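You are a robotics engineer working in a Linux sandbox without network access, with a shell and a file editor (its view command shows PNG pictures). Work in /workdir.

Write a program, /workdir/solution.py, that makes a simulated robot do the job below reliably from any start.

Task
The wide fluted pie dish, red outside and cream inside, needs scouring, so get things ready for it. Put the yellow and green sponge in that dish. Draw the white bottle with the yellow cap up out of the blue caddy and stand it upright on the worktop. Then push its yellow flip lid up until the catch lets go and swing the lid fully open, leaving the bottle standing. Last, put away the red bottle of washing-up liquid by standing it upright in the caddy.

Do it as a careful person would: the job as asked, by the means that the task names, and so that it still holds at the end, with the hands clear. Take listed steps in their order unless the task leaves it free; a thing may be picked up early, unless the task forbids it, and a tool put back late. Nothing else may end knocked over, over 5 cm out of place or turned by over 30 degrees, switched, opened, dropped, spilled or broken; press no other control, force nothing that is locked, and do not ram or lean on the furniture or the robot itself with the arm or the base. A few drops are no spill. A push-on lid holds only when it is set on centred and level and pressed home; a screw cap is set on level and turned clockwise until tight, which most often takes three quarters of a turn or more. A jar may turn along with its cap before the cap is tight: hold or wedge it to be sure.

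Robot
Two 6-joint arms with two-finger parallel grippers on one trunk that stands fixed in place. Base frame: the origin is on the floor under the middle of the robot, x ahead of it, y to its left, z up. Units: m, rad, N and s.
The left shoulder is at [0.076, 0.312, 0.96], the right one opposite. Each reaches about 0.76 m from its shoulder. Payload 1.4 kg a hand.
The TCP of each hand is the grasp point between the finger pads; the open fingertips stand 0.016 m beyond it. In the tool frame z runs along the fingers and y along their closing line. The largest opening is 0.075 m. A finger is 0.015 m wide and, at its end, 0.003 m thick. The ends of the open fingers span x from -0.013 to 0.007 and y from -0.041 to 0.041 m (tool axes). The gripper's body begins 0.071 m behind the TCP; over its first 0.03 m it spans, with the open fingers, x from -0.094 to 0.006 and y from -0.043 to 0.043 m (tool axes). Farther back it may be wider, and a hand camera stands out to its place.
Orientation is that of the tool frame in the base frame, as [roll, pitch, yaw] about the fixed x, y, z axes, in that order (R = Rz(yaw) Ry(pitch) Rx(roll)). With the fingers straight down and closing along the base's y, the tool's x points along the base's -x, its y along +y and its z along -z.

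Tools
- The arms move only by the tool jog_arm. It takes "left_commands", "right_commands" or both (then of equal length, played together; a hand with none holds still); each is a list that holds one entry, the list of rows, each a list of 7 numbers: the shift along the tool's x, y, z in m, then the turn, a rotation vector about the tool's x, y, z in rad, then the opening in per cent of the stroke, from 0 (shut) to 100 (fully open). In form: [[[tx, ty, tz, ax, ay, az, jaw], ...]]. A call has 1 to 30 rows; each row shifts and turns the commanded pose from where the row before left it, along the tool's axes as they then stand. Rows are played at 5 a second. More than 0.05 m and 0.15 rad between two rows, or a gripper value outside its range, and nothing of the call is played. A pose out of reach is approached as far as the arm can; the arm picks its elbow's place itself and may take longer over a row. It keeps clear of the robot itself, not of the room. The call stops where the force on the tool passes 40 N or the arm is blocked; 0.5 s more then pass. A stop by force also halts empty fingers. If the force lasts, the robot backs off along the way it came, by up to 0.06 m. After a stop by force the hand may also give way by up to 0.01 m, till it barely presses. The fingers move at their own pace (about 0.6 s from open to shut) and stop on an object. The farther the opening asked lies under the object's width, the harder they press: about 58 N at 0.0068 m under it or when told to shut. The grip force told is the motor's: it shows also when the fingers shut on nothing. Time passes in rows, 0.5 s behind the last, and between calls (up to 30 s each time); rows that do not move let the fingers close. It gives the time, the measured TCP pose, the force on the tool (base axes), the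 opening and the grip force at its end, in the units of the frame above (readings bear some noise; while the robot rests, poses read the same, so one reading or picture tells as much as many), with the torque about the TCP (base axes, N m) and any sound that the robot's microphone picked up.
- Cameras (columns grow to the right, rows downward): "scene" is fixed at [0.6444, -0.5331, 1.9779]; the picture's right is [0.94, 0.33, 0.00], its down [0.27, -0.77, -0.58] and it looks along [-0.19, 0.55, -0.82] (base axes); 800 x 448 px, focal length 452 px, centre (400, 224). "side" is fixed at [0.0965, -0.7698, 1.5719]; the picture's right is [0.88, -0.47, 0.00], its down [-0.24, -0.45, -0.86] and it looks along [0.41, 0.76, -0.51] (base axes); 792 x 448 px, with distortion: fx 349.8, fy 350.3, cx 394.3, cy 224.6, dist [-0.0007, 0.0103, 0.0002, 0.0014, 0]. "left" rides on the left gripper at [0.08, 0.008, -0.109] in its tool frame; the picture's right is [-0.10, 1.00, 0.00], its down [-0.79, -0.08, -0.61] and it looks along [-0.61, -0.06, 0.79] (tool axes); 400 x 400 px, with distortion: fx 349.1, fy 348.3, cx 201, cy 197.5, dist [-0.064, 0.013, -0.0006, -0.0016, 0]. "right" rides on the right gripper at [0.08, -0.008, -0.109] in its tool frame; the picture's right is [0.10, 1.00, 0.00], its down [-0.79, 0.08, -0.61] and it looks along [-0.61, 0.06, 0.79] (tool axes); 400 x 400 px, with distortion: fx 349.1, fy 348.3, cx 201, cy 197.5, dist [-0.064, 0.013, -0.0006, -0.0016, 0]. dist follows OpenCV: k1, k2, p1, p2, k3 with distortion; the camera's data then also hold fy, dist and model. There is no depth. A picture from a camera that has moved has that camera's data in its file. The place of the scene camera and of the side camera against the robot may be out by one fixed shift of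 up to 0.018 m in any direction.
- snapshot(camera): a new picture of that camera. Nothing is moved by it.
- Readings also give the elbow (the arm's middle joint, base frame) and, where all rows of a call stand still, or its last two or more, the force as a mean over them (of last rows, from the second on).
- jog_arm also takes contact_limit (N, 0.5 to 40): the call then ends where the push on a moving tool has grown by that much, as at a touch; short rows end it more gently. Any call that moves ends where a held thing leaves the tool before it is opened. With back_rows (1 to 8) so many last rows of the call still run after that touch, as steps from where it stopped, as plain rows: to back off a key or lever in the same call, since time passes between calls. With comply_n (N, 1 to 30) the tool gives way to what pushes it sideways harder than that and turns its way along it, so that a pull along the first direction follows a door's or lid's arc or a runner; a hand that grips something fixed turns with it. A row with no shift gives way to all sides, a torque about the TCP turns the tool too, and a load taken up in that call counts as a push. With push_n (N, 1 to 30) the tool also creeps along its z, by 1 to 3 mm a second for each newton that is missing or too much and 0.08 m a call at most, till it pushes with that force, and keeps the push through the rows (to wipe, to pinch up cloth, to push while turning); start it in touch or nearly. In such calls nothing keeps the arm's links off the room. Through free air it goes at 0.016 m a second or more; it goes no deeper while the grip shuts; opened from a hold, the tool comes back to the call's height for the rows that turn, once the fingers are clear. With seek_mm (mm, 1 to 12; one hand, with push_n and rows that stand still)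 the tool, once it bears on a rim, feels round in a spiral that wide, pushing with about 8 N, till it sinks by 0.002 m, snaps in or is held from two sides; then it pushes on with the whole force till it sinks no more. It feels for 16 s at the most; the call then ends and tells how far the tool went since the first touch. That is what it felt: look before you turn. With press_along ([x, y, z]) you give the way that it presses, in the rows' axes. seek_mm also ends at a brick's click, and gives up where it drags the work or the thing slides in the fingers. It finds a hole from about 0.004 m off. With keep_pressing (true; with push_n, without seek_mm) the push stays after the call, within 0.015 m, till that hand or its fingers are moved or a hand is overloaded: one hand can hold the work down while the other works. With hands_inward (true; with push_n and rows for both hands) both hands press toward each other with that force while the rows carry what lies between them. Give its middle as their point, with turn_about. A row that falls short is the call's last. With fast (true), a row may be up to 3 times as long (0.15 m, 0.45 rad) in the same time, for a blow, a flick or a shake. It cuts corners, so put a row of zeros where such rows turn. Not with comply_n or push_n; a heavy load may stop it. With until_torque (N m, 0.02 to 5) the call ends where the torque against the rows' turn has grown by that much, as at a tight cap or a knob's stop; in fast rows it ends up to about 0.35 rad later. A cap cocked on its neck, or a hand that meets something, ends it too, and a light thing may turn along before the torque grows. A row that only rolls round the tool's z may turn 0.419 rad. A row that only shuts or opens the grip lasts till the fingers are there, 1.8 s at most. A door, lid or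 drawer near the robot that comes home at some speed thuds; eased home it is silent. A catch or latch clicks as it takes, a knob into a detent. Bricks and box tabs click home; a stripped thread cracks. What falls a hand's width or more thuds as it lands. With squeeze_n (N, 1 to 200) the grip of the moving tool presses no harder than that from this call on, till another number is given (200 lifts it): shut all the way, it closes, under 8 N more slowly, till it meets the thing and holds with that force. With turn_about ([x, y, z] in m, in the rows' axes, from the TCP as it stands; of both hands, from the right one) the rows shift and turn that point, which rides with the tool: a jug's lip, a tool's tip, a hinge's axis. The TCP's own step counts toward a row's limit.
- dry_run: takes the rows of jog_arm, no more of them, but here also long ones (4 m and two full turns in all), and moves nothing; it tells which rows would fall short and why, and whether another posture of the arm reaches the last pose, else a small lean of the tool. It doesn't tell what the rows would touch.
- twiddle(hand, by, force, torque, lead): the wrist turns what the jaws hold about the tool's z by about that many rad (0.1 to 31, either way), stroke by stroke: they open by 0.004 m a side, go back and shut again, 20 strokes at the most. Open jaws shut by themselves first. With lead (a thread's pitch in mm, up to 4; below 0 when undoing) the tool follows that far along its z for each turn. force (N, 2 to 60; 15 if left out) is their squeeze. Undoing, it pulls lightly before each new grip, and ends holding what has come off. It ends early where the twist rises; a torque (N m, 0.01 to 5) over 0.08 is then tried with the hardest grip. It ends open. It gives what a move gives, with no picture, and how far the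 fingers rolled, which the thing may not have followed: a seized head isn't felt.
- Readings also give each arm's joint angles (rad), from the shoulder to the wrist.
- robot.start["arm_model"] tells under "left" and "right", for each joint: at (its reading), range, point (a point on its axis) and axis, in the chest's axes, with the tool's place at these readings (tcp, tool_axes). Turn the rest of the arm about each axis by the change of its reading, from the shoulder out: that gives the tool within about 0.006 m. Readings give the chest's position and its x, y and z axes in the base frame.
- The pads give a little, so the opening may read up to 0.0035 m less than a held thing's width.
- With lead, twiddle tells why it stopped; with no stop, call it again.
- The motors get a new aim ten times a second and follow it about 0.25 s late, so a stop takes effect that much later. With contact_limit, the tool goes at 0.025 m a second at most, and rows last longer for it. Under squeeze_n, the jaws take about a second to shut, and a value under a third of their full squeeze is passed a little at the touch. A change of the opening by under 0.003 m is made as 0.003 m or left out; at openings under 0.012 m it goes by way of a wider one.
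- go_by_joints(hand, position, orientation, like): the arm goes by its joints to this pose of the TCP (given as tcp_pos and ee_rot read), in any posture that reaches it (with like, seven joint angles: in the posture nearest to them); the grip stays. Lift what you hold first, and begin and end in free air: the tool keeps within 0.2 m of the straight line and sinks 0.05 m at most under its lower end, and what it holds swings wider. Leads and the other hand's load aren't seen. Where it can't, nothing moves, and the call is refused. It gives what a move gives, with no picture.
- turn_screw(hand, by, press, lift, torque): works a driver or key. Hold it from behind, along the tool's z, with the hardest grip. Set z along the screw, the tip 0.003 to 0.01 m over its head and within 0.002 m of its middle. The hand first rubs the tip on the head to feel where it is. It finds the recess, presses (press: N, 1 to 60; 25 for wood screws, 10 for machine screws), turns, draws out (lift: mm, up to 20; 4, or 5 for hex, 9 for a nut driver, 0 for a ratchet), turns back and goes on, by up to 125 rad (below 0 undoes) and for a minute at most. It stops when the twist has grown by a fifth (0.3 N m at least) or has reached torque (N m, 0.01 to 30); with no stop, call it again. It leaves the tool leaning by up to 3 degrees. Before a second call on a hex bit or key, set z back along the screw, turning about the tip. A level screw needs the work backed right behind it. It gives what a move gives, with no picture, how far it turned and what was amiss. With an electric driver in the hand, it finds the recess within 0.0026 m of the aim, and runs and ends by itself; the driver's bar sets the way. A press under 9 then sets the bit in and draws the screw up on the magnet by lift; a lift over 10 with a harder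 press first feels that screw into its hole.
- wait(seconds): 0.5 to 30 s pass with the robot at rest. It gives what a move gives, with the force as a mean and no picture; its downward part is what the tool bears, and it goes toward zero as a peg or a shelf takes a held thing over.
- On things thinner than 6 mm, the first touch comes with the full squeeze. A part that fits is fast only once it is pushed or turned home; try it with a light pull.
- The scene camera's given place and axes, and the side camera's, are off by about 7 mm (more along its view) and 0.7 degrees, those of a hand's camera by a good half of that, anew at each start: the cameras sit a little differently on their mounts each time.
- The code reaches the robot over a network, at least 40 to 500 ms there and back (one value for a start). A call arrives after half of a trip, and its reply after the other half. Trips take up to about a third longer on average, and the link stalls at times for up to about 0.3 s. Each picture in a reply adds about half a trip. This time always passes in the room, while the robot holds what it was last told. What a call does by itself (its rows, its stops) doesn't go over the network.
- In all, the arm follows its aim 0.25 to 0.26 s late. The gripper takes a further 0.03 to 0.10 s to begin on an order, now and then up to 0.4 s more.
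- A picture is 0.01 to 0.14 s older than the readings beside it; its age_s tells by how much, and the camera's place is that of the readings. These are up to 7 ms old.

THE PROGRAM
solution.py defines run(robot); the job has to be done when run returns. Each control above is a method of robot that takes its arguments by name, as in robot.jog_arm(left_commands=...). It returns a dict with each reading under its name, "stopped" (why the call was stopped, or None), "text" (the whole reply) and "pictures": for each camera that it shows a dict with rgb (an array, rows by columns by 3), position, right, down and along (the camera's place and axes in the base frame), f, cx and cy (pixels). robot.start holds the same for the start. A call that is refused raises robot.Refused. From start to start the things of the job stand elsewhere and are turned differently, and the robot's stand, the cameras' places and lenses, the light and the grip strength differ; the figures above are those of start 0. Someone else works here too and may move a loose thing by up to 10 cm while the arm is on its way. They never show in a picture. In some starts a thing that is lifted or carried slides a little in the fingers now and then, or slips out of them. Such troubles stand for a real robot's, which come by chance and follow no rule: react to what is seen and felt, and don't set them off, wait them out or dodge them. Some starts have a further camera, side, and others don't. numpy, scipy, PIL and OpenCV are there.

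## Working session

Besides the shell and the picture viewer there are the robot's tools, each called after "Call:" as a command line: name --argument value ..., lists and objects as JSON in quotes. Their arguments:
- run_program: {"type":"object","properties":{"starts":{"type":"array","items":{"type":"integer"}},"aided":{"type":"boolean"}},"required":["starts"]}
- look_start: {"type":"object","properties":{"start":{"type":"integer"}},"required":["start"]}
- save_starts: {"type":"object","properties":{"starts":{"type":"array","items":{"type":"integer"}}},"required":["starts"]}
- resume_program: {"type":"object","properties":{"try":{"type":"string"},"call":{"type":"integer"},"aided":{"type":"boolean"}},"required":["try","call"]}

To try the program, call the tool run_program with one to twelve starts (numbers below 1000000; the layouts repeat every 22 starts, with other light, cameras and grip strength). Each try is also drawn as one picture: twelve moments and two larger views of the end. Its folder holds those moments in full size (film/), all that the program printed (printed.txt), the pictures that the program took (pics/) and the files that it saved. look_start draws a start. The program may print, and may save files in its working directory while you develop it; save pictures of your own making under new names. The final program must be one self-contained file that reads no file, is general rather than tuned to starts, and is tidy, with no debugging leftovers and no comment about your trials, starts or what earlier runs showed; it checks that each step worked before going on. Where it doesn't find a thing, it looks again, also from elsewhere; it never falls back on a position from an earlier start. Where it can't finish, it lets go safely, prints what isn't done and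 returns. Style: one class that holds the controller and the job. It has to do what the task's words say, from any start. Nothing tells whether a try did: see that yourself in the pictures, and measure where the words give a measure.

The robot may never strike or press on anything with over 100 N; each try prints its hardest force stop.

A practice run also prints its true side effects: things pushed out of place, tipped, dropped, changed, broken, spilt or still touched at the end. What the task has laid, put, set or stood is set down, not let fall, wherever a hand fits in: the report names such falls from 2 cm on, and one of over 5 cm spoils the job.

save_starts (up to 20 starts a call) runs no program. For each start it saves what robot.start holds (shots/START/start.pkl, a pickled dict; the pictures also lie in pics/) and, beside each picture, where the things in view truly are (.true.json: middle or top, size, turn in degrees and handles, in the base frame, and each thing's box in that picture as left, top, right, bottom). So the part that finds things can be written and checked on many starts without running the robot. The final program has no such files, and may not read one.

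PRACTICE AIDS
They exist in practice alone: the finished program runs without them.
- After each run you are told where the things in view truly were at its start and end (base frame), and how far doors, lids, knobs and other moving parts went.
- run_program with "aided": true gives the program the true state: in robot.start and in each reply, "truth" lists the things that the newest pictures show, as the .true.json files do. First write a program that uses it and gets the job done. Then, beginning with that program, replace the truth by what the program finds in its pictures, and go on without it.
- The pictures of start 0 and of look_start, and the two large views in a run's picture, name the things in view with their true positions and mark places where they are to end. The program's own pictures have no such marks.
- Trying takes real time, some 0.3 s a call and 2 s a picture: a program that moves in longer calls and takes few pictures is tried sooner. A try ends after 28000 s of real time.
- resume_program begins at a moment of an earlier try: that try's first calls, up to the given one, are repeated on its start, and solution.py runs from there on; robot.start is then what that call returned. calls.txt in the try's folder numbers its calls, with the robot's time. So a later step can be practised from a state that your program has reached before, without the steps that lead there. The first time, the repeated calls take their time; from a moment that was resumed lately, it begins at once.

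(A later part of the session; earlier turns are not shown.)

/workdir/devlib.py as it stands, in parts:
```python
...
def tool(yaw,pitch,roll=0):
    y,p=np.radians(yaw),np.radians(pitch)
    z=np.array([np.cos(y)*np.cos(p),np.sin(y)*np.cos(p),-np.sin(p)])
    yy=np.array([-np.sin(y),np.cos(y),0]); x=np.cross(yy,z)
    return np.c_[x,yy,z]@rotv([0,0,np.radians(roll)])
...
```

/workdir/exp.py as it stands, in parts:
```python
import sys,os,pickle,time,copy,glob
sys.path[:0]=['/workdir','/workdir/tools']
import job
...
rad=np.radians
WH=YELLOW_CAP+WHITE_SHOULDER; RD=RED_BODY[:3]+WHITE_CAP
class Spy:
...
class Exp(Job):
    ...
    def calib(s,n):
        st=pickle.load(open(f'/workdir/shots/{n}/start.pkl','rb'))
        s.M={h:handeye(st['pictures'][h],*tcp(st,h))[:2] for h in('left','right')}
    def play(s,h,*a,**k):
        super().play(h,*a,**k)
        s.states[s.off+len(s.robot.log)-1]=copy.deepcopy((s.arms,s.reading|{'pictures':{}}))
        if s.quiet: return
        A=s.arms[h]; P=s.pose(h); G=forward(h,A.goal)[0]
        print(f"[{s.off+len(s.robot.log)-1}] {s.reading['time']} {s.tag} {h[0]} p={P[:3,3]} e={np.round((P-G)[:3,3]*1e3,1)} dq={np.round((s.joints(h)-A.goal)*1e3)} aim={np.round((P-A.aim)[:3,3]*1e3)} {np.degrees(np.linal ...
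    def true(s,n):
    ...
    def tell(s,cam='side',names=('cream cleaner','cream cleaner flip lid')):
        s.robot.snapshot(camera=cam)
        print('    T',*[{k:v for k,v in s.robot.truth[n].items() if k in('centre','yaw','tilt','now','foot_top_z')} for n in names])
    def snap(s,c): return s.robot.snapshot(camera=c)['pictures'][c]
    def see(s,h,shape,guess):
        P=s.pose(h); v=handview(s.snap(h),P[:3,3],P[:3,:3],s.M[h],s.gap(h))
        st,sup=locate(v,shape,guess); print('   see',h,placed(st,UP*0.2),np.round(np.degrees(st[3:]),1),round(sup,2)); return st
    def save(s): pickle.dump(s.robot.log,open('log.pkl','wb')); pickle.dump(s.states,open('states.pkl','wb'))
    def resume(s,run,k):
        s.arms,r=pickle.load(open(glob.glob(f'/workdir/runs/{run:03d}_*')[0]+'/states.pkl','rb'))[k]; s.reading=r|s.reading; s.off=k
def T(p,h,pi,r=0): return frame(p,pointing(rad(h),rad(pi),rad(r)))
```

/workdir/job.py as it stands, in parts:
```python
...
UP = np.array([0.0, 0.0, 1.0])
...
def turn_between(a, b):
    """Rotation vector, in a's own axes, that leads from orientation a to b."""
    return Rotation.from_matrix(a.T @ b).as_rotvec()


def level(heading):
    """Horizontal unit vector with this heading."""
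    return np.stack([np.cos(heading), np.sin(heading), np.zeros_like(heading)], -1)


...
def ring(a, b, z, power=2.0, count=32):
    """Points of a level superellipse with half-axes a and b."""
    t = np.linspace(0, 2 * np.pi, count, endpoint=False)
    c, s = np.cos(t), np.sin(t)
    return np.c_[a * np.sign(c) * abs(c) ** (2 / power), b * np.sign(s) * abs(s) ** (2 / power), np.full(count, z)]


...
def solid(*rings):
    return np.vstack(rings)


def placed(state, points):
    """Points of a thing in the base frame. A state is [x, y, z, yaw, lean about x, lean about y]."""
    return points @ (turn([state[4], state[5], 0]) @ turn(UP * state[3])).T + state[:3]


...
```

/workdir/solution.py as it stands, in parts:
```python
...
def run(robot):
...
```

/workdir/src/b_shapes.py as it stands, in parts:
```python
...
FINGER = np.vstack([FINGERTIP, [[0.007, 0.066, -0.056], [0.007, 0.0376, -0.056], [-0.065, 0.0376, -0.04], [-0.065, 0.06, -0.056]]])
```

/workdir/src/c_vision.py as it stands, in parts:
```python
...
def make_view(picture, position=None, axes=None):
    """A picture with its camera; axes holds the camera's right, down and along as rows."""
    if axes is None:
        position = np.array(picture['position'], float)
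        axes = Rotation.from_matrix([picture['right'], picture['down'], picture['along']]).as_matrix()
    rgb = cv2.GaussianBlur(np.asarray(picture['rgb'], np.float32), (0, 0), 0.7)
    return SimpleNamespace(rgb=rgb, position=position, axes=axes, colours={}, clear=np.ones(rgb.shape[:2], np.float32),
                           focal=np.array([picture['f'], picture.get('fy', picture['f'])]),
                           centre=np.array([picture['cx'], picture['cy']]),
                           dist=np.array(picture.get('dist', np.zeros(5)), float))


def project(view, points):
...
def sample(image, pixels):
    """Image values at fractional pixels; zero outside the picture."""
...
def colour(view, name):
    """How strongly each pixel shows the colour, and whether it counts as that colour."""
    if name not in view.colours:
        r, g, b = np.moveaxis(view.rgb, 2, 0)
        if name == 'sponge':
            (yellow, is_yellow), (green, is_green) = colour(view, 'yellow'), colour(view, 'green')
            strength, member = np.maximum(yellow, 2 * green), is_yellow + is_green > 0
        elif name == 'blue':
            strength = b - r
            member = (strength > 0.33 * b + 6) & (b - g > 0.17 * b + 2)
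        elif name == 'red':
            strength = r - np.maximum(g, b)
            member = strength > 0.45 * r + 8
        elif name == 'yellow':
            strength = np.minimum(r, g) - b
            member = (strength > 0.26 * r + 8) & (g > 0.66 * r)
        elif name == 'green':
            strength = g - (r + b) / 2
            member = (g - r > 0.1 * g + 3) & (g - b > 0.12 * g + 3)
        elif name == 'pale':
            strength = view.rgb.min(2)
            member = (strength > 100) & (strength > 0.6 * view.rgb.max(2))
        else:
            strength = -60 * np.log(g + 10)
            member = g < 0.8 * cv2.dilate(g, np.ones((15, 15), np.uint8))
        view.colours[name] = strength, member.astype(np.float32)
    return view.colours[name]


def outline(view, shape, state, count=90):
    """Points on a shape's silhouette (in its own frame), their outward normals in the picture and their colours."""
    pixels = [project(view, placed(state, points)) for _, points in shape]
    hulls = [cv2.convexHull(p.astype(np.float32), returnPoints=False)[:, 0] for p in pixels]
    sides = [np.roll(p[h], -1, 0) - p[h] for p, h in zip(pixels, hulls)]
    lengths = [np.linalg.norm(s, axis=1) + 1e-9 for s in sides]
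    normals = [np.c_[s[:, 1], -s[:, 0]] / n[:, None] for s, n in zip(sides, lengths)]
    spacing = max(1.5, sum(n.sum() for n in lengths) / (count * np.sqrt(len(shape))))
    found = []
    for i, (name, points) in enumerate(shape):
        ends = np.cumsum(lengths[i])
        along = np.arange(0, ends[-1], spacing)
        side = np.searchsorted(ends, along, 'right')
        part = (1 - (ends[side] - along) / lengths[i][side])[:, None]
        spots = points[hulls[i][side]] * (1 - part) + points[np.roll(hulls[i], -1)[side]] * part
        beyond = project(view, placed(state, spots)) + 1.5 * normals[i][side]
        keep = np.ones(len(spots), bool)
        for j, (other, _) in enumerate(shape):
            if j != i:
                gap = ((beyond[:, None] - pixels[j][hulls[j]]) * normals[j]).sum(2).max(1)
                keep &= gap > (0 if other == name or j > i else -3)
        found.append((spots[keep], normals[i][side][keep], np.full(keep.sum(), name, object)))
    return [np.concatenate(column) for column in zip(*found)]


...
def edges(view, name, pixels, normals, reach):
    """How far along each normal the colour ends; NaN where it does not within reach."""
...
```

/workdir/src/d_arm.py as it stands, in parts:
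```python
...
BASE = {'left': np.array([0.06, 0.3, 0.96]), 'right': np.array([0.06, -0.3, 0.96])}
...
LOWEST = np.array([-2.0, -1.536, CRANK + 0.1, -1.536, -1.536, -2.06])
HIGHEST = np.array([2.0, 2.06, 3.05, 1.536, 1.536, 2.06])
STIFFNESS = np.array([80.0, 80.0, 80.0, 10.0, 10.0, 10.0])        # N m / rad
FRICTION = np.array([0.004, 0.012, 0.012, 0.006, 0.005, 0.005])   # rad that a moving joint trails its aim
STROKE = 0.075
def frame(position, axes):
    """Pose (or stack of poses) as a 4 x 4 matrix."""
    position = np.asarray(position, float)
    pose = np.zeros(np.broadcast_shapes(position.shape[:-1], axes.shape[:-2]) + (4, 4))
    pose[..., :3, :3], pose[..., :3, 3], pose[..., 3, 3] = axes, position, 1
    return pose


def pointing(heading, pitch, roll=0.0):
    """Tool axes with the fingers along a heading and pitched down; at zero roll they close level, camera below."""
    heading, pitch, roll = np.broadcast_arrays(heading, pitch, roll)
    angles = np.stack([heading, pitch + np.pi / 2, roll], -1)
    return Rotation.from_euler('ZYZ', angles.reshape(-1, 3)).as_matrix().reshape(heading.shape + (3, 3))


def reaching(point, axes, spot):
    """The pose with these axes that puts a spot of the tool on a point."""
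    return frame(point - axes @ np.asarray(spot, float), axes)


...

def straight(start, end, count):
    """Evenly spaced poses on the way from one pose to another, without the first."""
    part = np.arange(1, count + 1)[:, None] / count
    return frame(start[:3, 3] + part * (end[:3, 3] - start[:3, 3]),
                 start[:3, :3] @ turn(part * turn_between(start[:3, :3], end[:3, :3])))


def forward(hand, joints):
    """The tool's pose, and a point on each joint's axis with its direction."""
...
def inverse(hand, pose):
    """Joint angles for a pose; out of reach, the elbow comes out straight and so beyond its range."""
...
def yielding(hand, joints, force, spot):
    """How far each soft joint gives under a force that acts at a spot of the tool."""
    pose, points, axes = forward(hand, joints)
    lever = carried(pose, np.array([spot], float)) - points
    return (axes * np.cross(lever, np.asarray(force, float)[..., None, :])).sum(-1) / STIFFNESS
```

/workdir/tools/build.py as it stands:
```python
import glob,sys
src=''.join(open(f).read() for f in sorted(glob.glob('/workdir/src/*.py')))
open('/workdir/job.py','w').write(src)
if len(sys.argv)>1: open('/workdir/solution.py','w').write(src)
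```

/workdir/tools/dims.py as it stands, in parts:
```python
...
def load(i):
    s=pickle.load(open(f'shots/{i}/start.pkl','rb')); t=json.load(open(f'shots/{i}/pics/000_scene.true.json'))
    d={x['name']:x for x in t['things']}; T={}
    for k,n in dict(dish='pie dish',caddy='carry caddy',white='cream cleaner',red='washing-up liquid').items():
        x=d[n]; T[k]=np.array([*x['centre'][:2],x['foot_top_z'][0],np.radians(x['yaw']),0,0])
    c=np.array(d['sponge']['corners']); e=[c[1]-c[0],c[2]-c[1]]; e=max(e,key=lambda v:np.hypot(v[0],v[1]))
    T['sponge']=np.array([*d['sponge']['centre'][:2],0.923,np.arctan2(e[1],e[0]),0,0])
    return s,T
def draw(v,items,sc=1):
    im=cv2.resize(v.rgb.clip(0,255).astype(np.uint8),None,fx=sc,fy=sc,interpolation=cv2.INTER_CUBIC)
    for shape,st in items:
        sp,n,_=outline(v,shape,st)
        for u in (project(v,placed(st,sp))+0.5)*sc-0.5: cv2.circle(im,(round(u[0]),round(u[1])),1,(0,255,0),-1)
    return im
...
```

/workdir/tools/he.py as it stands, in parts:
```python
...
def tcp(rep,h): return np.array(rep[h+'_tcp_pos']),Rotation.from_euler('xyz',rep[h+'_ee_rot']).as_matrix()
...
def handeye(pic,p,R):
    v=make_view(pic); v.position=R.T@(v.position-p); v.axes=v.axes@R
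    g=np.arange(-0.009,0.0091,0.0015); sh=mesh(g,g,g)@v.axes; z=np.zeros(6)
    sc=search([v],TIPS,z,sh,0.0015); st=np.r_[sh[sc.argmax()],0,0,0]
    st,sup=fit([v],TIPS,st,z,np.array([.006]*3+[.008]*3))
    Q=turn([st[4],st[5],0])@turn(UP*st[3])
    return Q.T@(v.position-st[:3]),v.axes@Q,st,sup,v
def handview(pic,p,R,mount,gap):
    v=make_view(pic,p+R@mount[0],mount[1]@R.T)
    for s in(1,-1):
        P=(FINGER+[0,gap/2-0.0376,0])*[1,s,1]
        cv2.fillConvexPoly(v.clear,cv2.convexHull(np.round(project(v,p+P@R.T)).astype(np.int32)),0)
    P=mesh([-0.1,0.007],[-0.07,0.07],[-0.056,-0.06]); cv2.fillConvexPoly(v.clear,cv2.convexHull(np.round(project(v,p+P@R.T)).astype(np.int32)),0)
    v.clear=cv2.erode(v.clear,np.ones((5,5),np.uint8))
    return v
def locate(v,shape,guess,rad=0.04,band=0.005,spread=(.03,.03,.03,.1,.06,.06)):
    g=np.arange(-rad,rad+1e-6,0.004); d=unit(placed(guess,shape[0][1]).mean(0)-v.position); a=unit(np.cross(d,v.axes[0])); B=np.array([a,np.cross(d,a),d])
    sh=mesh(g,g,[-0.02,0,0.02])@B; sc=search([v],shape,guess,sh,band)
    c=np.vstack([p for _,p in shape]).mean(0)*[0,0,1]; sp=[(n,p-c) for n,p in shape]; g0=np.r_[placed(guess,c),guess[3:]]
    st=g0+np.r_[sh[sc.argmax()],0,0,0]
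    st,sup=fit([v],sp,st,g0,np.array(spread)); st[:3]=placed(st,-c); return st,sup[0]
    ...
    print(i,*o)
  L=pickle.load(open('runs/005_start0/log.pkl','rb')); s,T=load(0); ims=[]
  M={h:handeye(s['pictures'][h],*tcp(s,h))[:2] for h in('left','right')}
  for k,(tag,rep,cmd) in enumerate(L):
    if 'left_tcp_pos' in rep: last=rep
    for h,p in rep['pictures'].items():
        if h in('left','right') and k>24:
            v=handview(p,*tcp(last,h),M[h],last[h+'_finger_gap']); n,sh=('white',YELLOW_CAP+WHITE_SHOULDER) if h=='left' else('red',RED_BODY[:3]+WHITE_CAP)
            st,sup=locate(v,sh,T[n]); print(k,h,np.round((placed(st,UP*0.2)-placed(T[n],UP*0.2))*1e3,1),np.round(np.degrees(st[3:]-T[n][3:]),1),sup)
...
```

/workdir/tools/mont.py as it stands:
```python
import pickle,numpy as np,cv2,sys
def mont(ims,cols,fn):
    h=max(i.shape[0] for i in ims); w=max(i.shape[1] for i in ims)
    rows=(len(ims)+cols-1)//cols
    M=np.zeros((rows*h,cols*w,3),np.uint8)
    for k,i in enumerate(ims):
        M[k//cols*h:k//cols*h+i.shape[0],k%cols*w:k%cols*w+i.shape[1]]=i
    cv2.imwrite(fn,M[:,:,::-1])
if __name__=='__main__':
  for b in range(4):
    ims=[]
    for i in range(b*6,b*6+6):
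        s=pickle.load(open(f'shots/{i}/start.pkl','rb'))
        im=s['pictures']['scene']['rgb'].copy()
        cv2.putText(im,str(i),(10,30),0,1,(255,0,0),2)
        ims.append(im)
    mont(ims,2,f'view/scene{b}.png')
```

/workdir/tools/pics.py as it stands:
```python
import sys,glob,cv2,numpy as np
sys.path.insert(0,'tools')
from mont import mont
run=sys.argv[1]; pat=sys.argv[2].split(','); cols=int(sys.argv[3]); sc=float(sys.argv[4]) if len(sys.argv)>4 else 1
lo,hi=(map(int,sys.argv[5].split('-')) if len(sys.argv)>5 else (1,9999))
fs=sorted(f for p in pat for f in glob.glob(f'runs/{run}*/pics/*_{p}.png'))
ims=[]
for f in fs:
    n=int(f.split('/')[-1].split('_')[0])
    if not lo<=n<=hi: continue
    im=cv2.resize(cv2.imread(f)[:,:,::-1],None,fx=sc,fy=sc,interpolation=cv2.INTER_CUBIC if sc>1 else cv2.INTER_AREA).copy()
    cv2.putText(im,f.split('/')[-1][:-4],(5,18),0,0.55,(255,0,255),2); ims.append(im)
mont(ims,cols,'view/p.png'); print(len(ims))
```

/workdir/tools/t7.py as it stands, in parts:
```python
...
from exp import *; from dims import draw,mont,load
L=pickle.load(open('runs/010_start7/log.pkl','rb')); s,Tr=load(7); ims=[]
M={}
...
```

View /workdir/view/p.png

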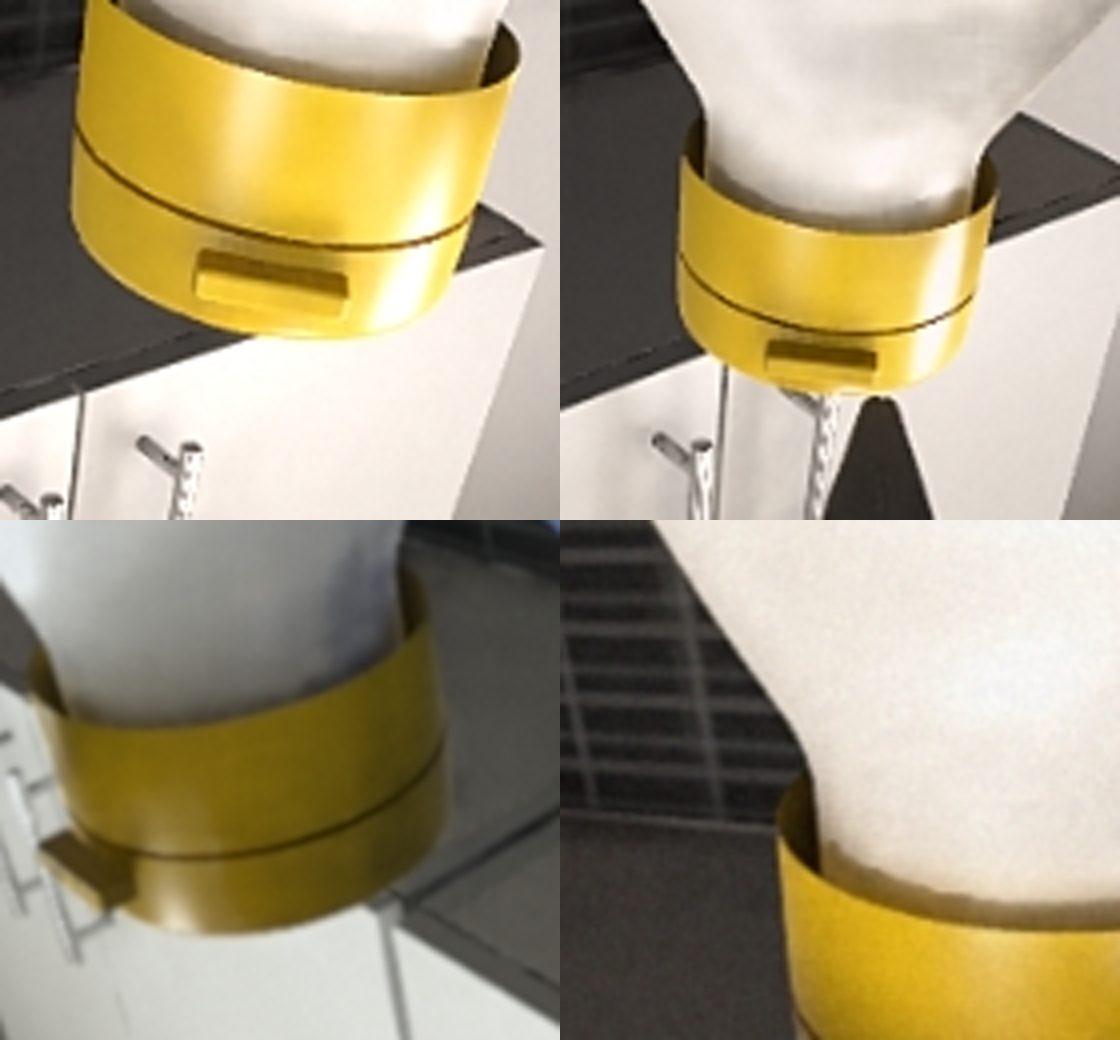

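```bash
cd /workdir; python3 - <<'E'
s=open('src/c_vision.py').read()
s=s.replace("colours={}, clear=","colours={}, glint=1, clear=")
s=s.replace("""        view.colours[name] = strength, member.astype(np.float32)
""","""        member = member.astype(np.float32)
        if name in ('yellow', 'red', 'blue'):
            kernel = cv2.getStructuringElement(cv2.MORPH_ELLIPSE, (view.glint, view.glint))
            strength, member = (cv2.morphologyEx(image, cv2.MORPH_CLOSE, kernel) for image in (strength, member))
        view.colours[name] = strength, member
""")
s=s.replace("""    for i, (name, points) in enumerate(shape):
        ends""","""    for i, (name, points) in enumerate(shape):
        if name is None:
            continue
        ends""")
s=s.replace("sum(n.sum() for n in lengths) / (count * np.sqrt(len(shape))))","np.linalg.norm([n.sum() for n, (name, _) in zip(lengths, shape) if name]) / count)")
s=s.replace("keep &= gap > (0 if other == name or j > i else -3)","keep &= gap > (0 if other == name or j > i else -3)")
open('src/c_vision.py','w').write(s)
s=open('src/b_shapes.py').read()
a=s.index('WHITE_SHOULDER'); b=s.index('RED_BODY')
s=s[:a]+"""WHITE_SHOULDER = [('pale', solid(ring(0.0175, 0.0172, 0.184), ring(0.0172, 0.0172, 0.191))),
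                  ('pale', solid(ring(0.027, 0.0195, 0.17, 2.2), ring(0.0175, 0.0172, 0.184))),
                  ('pale', solid(ring(0.04, 0.023, 0.135, 2.4), ring(0.039, 0.023, 0.148, 2.4), ring(0.027, 0.0195, 0.17, 2.2))),
                  (None, solid(ring(0.04, 0.023, 0.0, 2.4), ring(0.04, 0.023, 0.135, 2.4)))]
"""+s[b:]
open('src/b_shapes.py','w').write(s)
s=open('tools/he.py').read()
s=s.replace("    for s in(1,-1):\n        P=(FINGER","    v.glint=17\n    for s in(1,-1):\n        P=(FINGER").replace("c=np.vstack([p for _,p in shape]).mean(0)*[0,0,1]","c=shape[0][1].mean(0)*[0,0,1]")
open('tools/he.py','w').write(s)
E
python3 tools/build.py; cat > tools/t8.py <<'E'
import sys; sys.path[:0]=['/workdir','/workdir/tools']
from exp import *; from dims import draw,mont,load
ims=[]; D=[]
for run,n,ks in(('010_start7',7,(6,8,31,35,37)),('007_start5',5,(6,8,10)),('011_start7',7,(4,)),('005_start0',0,range(25,60))):
  L=pickle.load(open(f'runs/{run}/log.pkl','rb')); s,Tr=load(n)
  if n==0: L=[x[1] for x in L]
  M={h:handeye(s['pictures'][h],*tcp(s,h))[:2] for h in('left','right')}
  for k,rep in enumerate(L):
    if 'left_tcp_pos' in rep: last=rep
    for h,p in rep['pictures'].items():
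        if h in('left','right') and k in ks and not(n==0 and h=='right'):
            v=handview(p,*tcp(last,h),M[h],last[h+'_finger_gap']); g=Tr['white'] if (k<20 and run[:3]!='011') or n==0 else np.array([0.41,-0.066,0.923,rad(-46),0,0])
            st,sup=locate(v,WH,g); print(run,k,h,np.round((placed(st,UP*0.2)-placed(g,UP*0.2))*1e3,1),np.round(np.degrees(st[3:]-g[3:]),1),round(sup,2))
            sp,no,na=outline(v,WH,st,200); P=placed(st,sp); px=project(v,P); m=np.full(len(sp),np.nan)
            for c in set(na): m[na==c]=edges(v,c,px[na==c],no[na==c],4)
            m*=((P-v.position)@v.axes[2])/349*1e3; ok=np.isfinite(m)&(na=='pale')&(sample(v.clear,px)>0.9); D.append(np.c_[sp,m][ok])
            v.rgb[...,0]+=40*(1-v.clear); ims.append(draw(v,[(WH,st)],1)[:270])
mont(ims,4,'view/p.png'); D=np.vstack(D); ang=np.degrees(np.arctan2(abs(D[:,1]),abs(D[:,0])))
for z in np.arange(0.135,0.192,0.007):
    print(round(z,3),[(round(np.median(D[m,3]),1),int(m.sum())) if m.sum() else None for lo,hi in((0,15),(15,40),(40,70),(70,91)) for m in[(abs(D[:,2]-z)<0.0035)&(ang>=lo)&(ang<hi)]])
E
python3 tools/t8.py | sed 's/np.float64//g'
```

```text
010_start7 6 left [  7.8   0.4 -16.1] [-2.  -1.4  2.8] 0.61
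010_start7 8 left [ 12.5  -3.8 -13.6] [ 2.2 -2.3  3.4] 0.54
010_start7 31 left [ 11.7   8.  -23.1] [ 0.1 -2.   1.2] 0.78
010_start7 35 right [ 4.5  0.8 -5.3] [-0.5 -0.2  1.6] 0.73
010_start7 37 right [11.   7.4 -3.3] [-0.6 -1.1  2.4] 0.67
007_start5 6 left [-13.   -0.3  14.3] [-0.8  3.1 -2.7] 0.93
007_start5 8 left [-10.1  -0.2  14. ] [-0.   2.5 -2.5] 0.9
007_start5 10 left [-8.6 -1.  13.2] [-1.  -0.9  1.8] 0.43
011_start7 4 right [ 4.5  1.  -4.5] [-0.9 -0.4  2.2] 0.72
005_start0 26 left [ 1.6  2.9 -8.5] [-1.4 -3.3  2. ] 0.81
005_start0 28 left [ 1.1  1.6 -7. ] [-1.  -3.3  1.8] 0.81
005_start0 30 left [ 4.3  1.7 -8.3] [-2.6 -3.7  2.4] 0.93
005_start0 32 left [ 1.7  3.1 -7. ] [-1.  -3.2 -0.3] 0.92
005_start0 35 left [-0.1 -0.6 -5.8] [ 4.  -2.   5.7] 0.71
0.135 [((-0.1), 23), ((-0.1), 20), ((0.1), 9), ((0.6), 1)]
0.142 [((0.1), 41), ((0.0), 33), ((-0.0), 18), None]
0.149 [((-0.1), 43), ((0.2), 53), ((-0.1), 19), None]
0.156 [((0.9), 33), ((0.6), 56), ((0.1), 23), None]
0.163 [((0.4), 32), ((0.0), 57), ((-0.5), 25), ((-1.0), 3)]
0.17 [((-0.0), 36), ((-0.1), 79), ((-0.3), 37), ((-1.1), 18)]
0.177 [((0.0), 18), ((0.0), 75), ((0.7), 32), ((0.9), 15)]
0.184 [((0.3), 22), ((0.1), 44), ((0.4), 47), ((1.0), 22)]
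0.191 [((-0.2), 18), ((-0.3), 10), ((-0.4), 11), ((-0.3), 8)]
```

View /workdir/view/p.png

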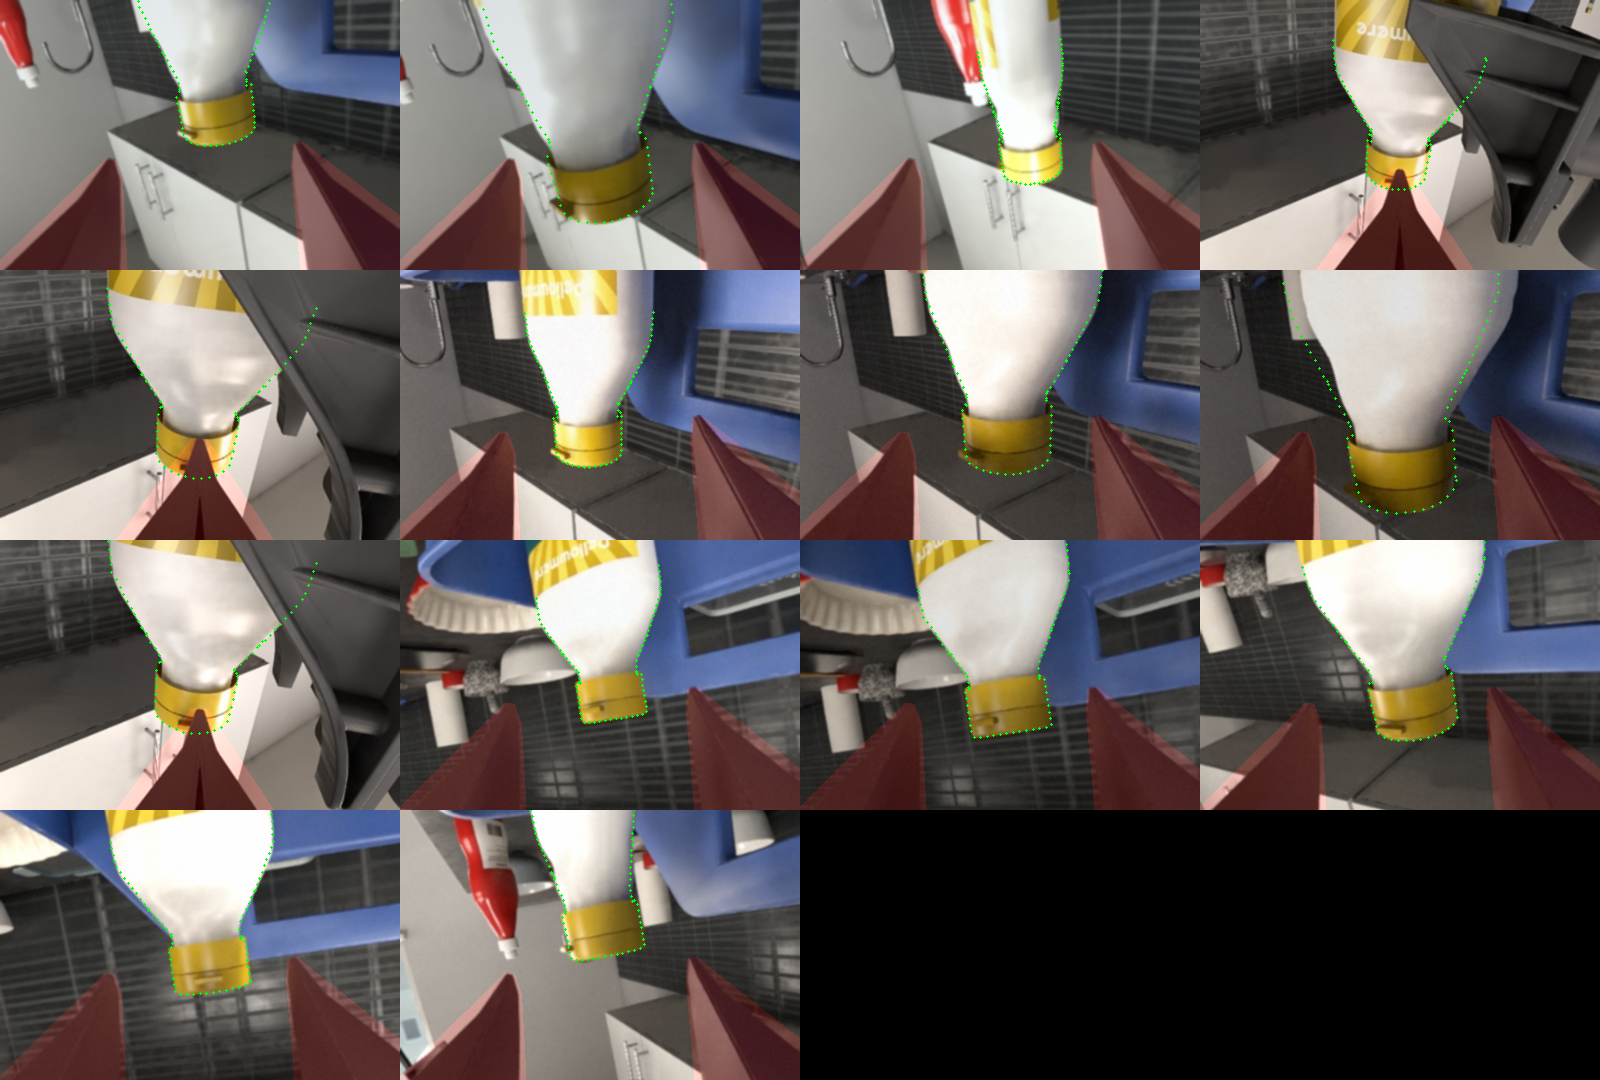

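```bash
cd /workdir; sed -i 's/ring(0.0175, 0.0172, 0.184)/ring(0.018, 0.018, 0.184)/g; s/ring(0.027, 0.0195, 0.17, 2.2))),\n//' src/b_shapes.py; python3 - <<'E'
s=open('/workdir/src/b_shapes.py').read()
s=s.replace("ring(0.039, 0.023, 0.148, 2.4), ring(0.027, 0.0195, 0.17, 2.2))","ring(0.039, 0.023, 0.148, 2.4), ring(0.0355, 0.0222, 0.157, 2.3),\n                                 ring(0.027, 0.019, 0.17, 2.2))").replace("ring(0.027, 0.0195, 0.17","ring(0.027, 0.019, 0.17")
open('/workdir/src/b_shapes.py','w').write(s)
E
cat > src/z_job.py <<'E'
# ---------------------------------------------------------------- the controller and the job

class Job:
    def __init__(self, robot):
        self.robot = robot
        self.reading = dict(robot.start)
        self.arms = {}
        for hand in BASE:
            pose = self.pose(hand)
            # model: each joint's friction, each joint's steady offset, and the weight in the hand
            self.arms[hand] = SimpleNamespace(
                aim=pose, goal=inverse(hand, pose), sense=np.zeros(6), jaw=100.0, force=np.zeros(3), spot=np.zeros(3),
                model=np.r_[FRICTION, np.zeros(7)], doubt=np.diag(np.r_[0.6 * FRICTION, 0.3 * FRICTION, 0] ** 2))

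    # ---- readings

    def pose(self, hand):
        return frame(self.reading[hand + '_tcp_pos'], Rotation.from_euler('xyz', self.reading[hand + '_ee_rot']).as_matrix())

    def joints(self, hand):
        return inverse(hand, self.pose(hand))

    def gap(self, hand):
        return self.reading[hand + '_finger_gap']

    def felt(self, hand):
        """Downward force on the tool, from how far the pitching joints stand off their aims."""
        arm, joints = self.arms[hand], self.joints(hand)
        off = (joints - inverse(hand, arm.aim) + arm.sense * arm.model[:6] + arm.model[6:12]) / FRICTION
        per_newton = yielding(hand, joints, -UP, arm.spot) / FRICTION
        return off[1:4] @ per_newton[1:4] / (per_newton[1:4] @ per_newton[1:4])

    # ---- moving

    def play(self, hand, goals, force=None, rest=1):
        """Lead the joints through the goals, one a row, aiming off for friction and for the force on the tool.

        Without a force the move is through free air, and where it ends teaches the arm's model."""
        arm, free = self.arms[hand], force is None
        force = -arm.model[12] * UP if free else np.asarray(force, float)
        goals = np.atleast_2d(goals)
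        forces = np.linspace(force if free else arm.force, force, len(goals) + 1)[1:]
        rows, before = [], self.joints(hand)
        for goal, give in zip(goals, yielding(hand, goals, forces, arm.spot)):
            moves = abs(goal - before) > 0.002
            arm.sense, before = np.where(moves, np.sign(goal - before), arm.sense), np.where(moves, goal, before)
            aim = forward(hand, np.clip(goal - give + arm.sense * arm.model[:6] + arm.model[6:12], LOWEST, HIGHEST))[0]
            way = max(np.linalg.norm((aim - arm.aim)[:3, 3]) / 0.049, angle_between(arm.aim, aim) / 0.148)
            for pose in straight(arm.aim, aim, int(way) + 1):
                shift = arm.aim[:3, :3].T @ (pose - arm.aim)[:3, 3]
                rows.append([*shift.tolist(), *turn_between(arm.aim[:3, :3], pose[:3, :3]).tolist(), arm.jaw])
                arm.aim = pose
        arm.goal, arm.force = goals[-1], force
        rows += [[0.0] * 6 + [arm.jaw]] * rest
        for first in range(0, len(rows), 30):
            self.reading.update(self.robot.jog_arm(**{hand + '_commands': [rows[first:first + 30]]}))
            if self.reading['stopped']:
                arm.aim, arm.goal = self.pose(hand), self.joints(hand)
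                return
        if free:
            self.learn(hand)

    def learn(self, hand):
        arm, joints = self.arms[hand], self.joints(hand)
        rows = np.c_[np.diag(arm.sense), np.eye(6), -yielding(hand, joints, -UP, arm.spot)]
        arm.doubt += np.diag(np.r_[0.08 * FRICTION, 0.15 * FRICTION, 0] ** 2)
        gain = arm.doubt @ rows.T @ np.linalg.inv(rows @ arm.doubt @ rows.T + np.diag((0.3 * FRICTION) ** 2))
        arm.model += gain @ np.clip(inverse(hand, arm.aim) - joints - rows @ arm.model, -0.05, 0.05)
        arm.doubt -= gain @ rows @ arm.doubt

    def line(self, hand, pose, step=0.025, **options):
        """Move the tool straight to a pose, slowing down at the end."""
        start = forward(hand, self.arms[hand].goal)[0]
        way = np.linalg.norm((pose - start)[:3, 3]) + 0.2 * angle_between(start, pose)
        poses = straight(start, pose, 4 * (int(way / step) + 1))
        self.play(hand, inverse(hand, poses[[*range(2, len(poses), 4), -1]]), **options)

    def swing(self, hand, joints, step=0.12, **options):
        start = self.arms[hand].goal
        count = int(abs(joints - start).max() / step) + 1
        self.play(hand, np.linspace(start, joints, count + 1)[1:], **options)

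    def settle(self, hand, within=0.0015):
        """In free air, aim again until the tool reads where it should be."""
        arm = self.arms[hand]
        for _ in range(3):
            if np.linalg.norm((self.pose(hand) - forward(hand, arm.goal)[0])[:3, 3]) > within:
                self.play(hand, arm.goal)

    def jaws(self, hand, opening):
        arm = self.arms[hand]
        arm.jaw = float(np.clip(100 * opening / STROKE, 0, 100))
        self.reading.update(self.robot.jog_arm(**{hand + '_commands': [[[0.0] * 6 + [arm.jaw]] * 2]}))
E
python3 - <<'E'
s=open('/workdir/src/d_arm.py').read()
s=s.replace('''def straight(''','''def angle_between(a, b):
    return np.linalg.norm(turn_between(a[:3, :3], b[:3, :3]))


def straight(''').replace("FRICTION = np.array([0.004, 0.012, 0.012, 0.006, 0.005, 0.005])","FRICTION = np.array([0.008, 0.014, 0.012, 0.007, 0.008, 0.006])")
open('/workdir/src/d_arm.py','w').write(s)
s=open('/workdir/exp.py').read()
s=s.replace("s.arms,r=pickle","old,r=pickle").replace("s.reading=r|s.reading; s.off=k","s.reading=r|s.reading; s.off=k\n        for h in old: s.arms[h].__dict__.update(old[h].__dict__)")
s=s.replace(" F={s.reading[h+'_ft_force']}"," f={np.round(A.model[:6]*1e3)}")
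open('/workdir/exp.py','w').write(s)
E
python3 tools/build.py; cat > solution.py <<'E'
import sys; sys.path.insert(0,'/workdir')
from exp import *
def run(robot):
    d=Exp(robot); d.calib(7); L='left'; R='right'; d.resume(10,34); a=d.arms[R]; a.spot=np.array([-0.0015,0,0.016])
    f=level(rad(44)); w=np.array([0.414,-0.065,0.918,rad(-46),0,0]); A=pointing(rad(44),rad(0),rad(90))
    def G(s,h,A=A): return reaching(placed(w,UP*h)+s*f,A,a.spot)
    def lid(): return d.robot.truth['cream cleaner flip lid']['now']
    try:
        d.line(R,G(-0.075,0.22)); d.line(R,G(-0.06,0.2)); w=d.see(R,WH,w)
        d.line(R,G(-0.032,0.199)); d.settle(R); w=d.see(R,WH,w)
        d.line(R,G(-0.0195,0.199),force=-0.3*f,step=0.005); d.snap(R); d.tell()
        for F in(0.7,1.5,2.5,3.5,4.5):
            d.tag=f'F{F}'; d.play(R,[inverse(R,G(-0.018,0.204))]*3,force=-F*UP-0.6*f); d.tell()
            if lid()>15 or d.robot.truth['cream cleaner']['tilt']>4 or d.felt(R)<F-2: break
        d.snap(R)
        if lid()<15:
            d.line(R,G(-0.032,0.199),step=0.004,force=0*UP); d.jaws(L,0); w=d.see(R,WH,w); d.line(R,G(-0.032,0.199)); d.settle(R)
            d.line(R,G(-0.019,0.199),force=-1.5*f,step=0.005); d.snap(R)
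            for F in(2,4,6,8,10,13):
                d.tag=f'H{F}'; d.play(R,[inverse(R,G(-0.018,0.204))]*3,force=-F*UP-(1.5+0.2*F)*f); d.tell()
                if lid()>15 or d.felt(R)<F-3: break
        d.snap(R); d.snap('scene')
    finally:
        d.save()
E
```

```text
(no output)
```

Call:
resume_program --try "010_start7" --call 34 --aided true

```text
start 7: the program ran to its end; ended at 94 s after 36 calls; force stops 0; side effects: cream cleaner is still touched; picture: runs/012_start7/film.png
truly, at the start (base frame, m): sponge middle [0.408, 0.067, 0.939]; pie dish middle [0.705, -0.071, 0.945], turned 6.0 degrees; cream cleaner middle [0.541, 0.201, 1.03], turned -90.0 degrees; main worktop top [0.74, -0.06, 0.923], turned -90.0 degrees; cream cleaner flip lid middle [0.541, 0.201, 1.137], turned to -0.0 degrees (shut 0.0, open 150.0); washing-up liquid middle [0.512, -0.247, 1.035], turned 93.0 degrees; carry caddy middle [0.6, 0.291, 1.028], turned -90.0 degrees; grey-blue bowl middle [0.55, -0.499, 0.965], turned -90.0 degrees; cutlery drawer middle [0.575, 0.499, 0.718], slid to 0.0 (shut 0.0, open 0.42)
truly, at the end (base frame, m): sponge middle [0.408, 0.067, 0.939]; pie dish middle [0.705, -0.071, 0.945], turned 6.0 degrees; cream cleaner middle [0.41, -0.066, 1.026], turned -46.0 degrees; main worktop top [0.74, -0.06, 0.923], turned -90.0 degrees; cream cleaner flip lid middle [0.413, -0.063, 1.143], turned to 31.0 degrees (shut 0.0, open 150.0); washing-up liquid middle [0.512, -0.247, 1.035], turned 93.0 degrees; carry caddy middle [0.6, 0.291, 1.028], turned -90.0 degrees
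truly, parts that move: cream cleaner flip lid turns from 0 (shut) to 150 (open) degrees: -0 at the start, -0 to 31.1 on the way, 31 at the end; cutlery drawer slides from 0 (shut) to 420 (open) mm: 0 at the start, 0 to 0 on the way, 0 at the end
.3}
[49] 76.1 F3.5 r p=[ 0.387  -0.0888  1.125 ] e=[ 0.2 -0.6  2.4] dq=[ 0. -4. -0. -3. -6.  2.] aim=[  2.   0. -21.] 4.5 f=[2. 5. 9. 9. 3. 2.] felt=3.3 gap=0.0
    T {'centre': [0.409, -0.066, 1.026], 'yaw': -46.0, 'tilt': 0, 'foot_top_z': [0.923, 1.129]} {'centre': [0.409, -0.066, 1.134], 'now': 0.4}
[51] 77.9 F4.5 r p=[ 0.3873 -0.0883  1.1255] e=[ 0.5 -0.1  2.9] dq=[  2.  -2.   0. -11.  -8.   6.] aim=[  3.   1. -29.] 6.0 f=[2. 5. 9. 9. 3. 2.] felt=4.0 gap=0.0
    T {'centre': [0.409, -0.066, 1.026], 'yaw': -46.0, 'tilt': 0, 'foot_top_z': [0.923, 1.128]} {'centre': [0.409, -0.066, 1.134], 'now': 0.5}
[54] 80.3 F4.5 r p=[ 0.376  -0.0982  1.1186] e=[-0.7 -0.4  1. ] dq=[ 0. -3.  5. -9. -2.  1.] aim=[1. 0. 0.] 0.1 f=[2. 5. 9. 9. 3. 2.] felt=-0.4 gap=0.0
   see right [ 0.4133 -0.0671  1.1185] [-46.9   0.5   1.3] 0.73
[57] 83.5 F4.5 r p=[ 0.3766 -0.0985  1.1163] e=[-1.1  0.8 -1.2] dq=[ 5. -4.  5.  3. -7.  0.] aim=[-2.  1. -3.] 0.2 f=[ 4.  6. 10.  7.  5.  2.] felt=0.0 gap=0.0
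[58] 84.5 F4.5 r p=[ 0.3785 -0.0997  1.1185] e=[ 0.8 -0.4  1. ] dq=[ 1. -0. -1. -3. -6. -2.] aim=[-1.  0. -4.] 0.8 f=[4. 6. 9. 7. 7. 1.] felt=-0.1 gap=0.0
[59] 86.2 F4.5 r p=[ 0.3889 -0.0901  1.1176] e=[1.9 0.2 0.1] dq=[ 1.  6. -5.  1. -5.  1.] aim=[-1. -1. -5.] 0.9 f=[4. 6. 9. 7. 7. 1.] felt=0.0 gap=0.0
[61] 88.0 H2 r p=[ 0.3893 -0.0892  1.1249] e=[1.4 0.5 2.4] dq=[ -0.   7.  -6. -11.   2.   3.] aim=[  3.  -1. -20.] 3.5 f=[4. 6. 9. 7. 7. 1.] felt=1.5 gap=0.0
    T {'centre': [0.41, -0.066, 1.026], 'yaw': -46.0, 'tilt': 0, 'foot_top_z': [0.923, 1.128]} {'centre': [0.409, -0.066, 1.133], 'now': 0.3}
[63] 89.8 H4 r p=[ 0.3892 -0.0893  1.1254] e=[1.3 0.4 2.9] dq=[ -0.   6.  -5. -13.   0.   4.] aim=[  6.  -1. -28.] 5.7 f=[4. 6. 9. 7. 7. 1.] felt=3.4 gap=0.0
    T {'centre': [0.41, -0.066, 1.026], 'yaw': -46.0, 'tilt': 0, 'foot_top_z': [0.923, 1.128]} {'centre': [0.409, -0.066, 1.134], 'now': 0.5}
[65] 91.6 H6 r p=[ 0.3891 -0.0895  1.1263] e=[1.2 0.2 3.8] dq=[  0.   4.  -5. -14.  -2.   7.] aim=[  8.  -0. -44.] 9.0 f=[4. 6. 9. 7. 7. 1.] felt=5.4 gap=0.0
    T {'centre': [0.41, -0.066, 1.026], 'yaw': -46.0, 'tilt': 0, 'foot_top_z': [0.923, 1.128]} {'centre': [0.409, -0.066, 1.134], 'now': 0.8}
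[67] 93.4 H8 r p=[ 0.3787 -0.0913  1.1804] e=[-9.2 -1.6 57.9] dq=[   4.  -41.  -31. -146.   -6.   26.] aim=[ 0. -1. -7.] 1.3 f=[4. 6. 9. 7. 7. 1.] felt=1.2 gap=0.0
    T {'centre': [0.409, -0.066, 1.026], 'yaw': -46.0, 'tilt': 0, 'foot_top_z': [0.923, 1.128]} {'centre': [0.413, -0.063, 1.143], 'now': 31.1}
```

```bash
cd /workdir; head -16 runs/012*/printed.txt | cut -c1-200; python3 tools/pics.py 012 left,right 4
```

```text
[35] 63.4  r p=[ 0.3502 -0.1285  1.1313] e=[ 2.7 -1.4 -6.7] dq=[-9. 16.  5.  1.  9.  1.] aim=[ 1. -0.  1.] 0.2 f=[2. 4. 9. 8. 2. 5.] felt=0.0 gap=0.0
[36] 64.9  r p=[ 0.3579 -0.1163  1.1185] e=[-0.4  0.4  0.5] dq=[ 2. -1.  1. -2. -0.  3.] aim=[ 0. -0.  2.] 0.3 f=[2. 4. 9. 7. 2. 4.] felt=-0.0 gap=0.0
   see right [ 0.4134 -0.0653  1.1184] [-46.8   0.5   0.9] 0.77
[38] 66.7  r p=[ 0.3768 -0.0981  1.1175] e=[-1.  -0.5  0.1] dq=[-3. -5. -1.  8.  6. -6.] aim=[-2. -1. -5.] 1.0 f=[2. 5. 9. 9. 3. 2.] felt=0.2 gap=0.0
   see right [ 0.4123 -0.0656  1.1186] [-46.7   0.5   1.2] 0.71
[40] 68.7  r p=[ 0.3852 -0.0892  1.1194] e=[-0.5 -0.   1.8] dq=[ 0. -2.  0. -6.  0. -0.] aim=[-2. -1. -3.] 0.5 f=[2. 5. 9. 9. 3. 2.] felt=-0.3 gap=0.0
    T {'centre': [0.41, -0.066, 1.026], 'yaw': -46.0, 'tilt': 0, 'foot_top_z': [0.923, 1.128]} {'centre': [0.409, -0.066, 1.133], 'now': -0.0}
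[43] 70.8 F0.7 r p=[ 0.3875 -0.0877  1.1244] e=[0.7 0.5 1.8] dq=[ 0.  3. -5. -2.  1.  4.] aim=[-1. -1. -6.] 0.9 f=[2. 5. 9. 9. 3. 2.] felt=0.6 gap=0.0
    T {'centre': [0.41, -0.066, 1.026], 'yaw': -46.0, 'tilt': 0, 'foot_top_z': [0.923, 1.128]} {'centre': [0.409, -0.066, 1.133], 'now': 0.1}
[45] 72.6 F1.5 r p=[ 0.3872 -0.088   1.1246] e=[0.4 0.2 2. ] dq=[ 2. -2. -2. -2. -6.  3.] aim=[ 2. -0. -8.] 1.8 f=[2. 5. 9. 9. 3. 2.] felt=1.4 gap=0.0
    T {'centre': [0.409, -0.066, 1.026], 'yaw': -46.0, 'tilt': 0, 'foot_top_z': [0.923, 1.128]} {'centre': [0.409, -0.066, 1.133], 'now': 0.1}
[47] 74.3 F2.5 r p=[ 0.3868 -0.0887  1.1248] e=[-0.  -0.5  2.2] dq=[ 1. -5.  1. -4. -7.  2.] aim=[  2.   0. -16.] 3.4 f=[2. 5. 9. 9. 3. 2.] felt=2.3 gap=0.0
    T {'centre': [0.409, -0.066, 1.026], 'yaw': -46.0, 'tilt': 0, 'foot_top_z': [0.923, 1.129]} {'centre': [0.409, -0.066, 1.134], 'now': 0.3}
[49] 76.1 F3.5 r p=[ 0.387  -0.0888  1.125 ] e=[ 0.2 -0.6  2.4] dq=[ 0. -4. -0. -3. -6.  2.] aim=[  2.   0. -21.] 4.5 f=[2. 5. 9. 9. 3. 2.] felt=3.3 gap=0.0
    T {'centre': [0.409, -0.066, 1.026], 'yaw': -46.0, 'tilt': 0, 'foot_top_z': [0.923, 1.129]} {'centre': [0.409, -0.066, 1.134], 'now': 0.4}
[51] 77.9 F4.5 r p=[ 0.3873 -0.0883  1.1255] e=[ 0.5 -0.1  2.9] dq=[  2.  -2.   0. -11.  -8.   6.] aim=[  3.   1. -29.] 6.0 f=[2. 5. 9. 9. 3. 2.] felt=4.0 gap=0.0
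7
```

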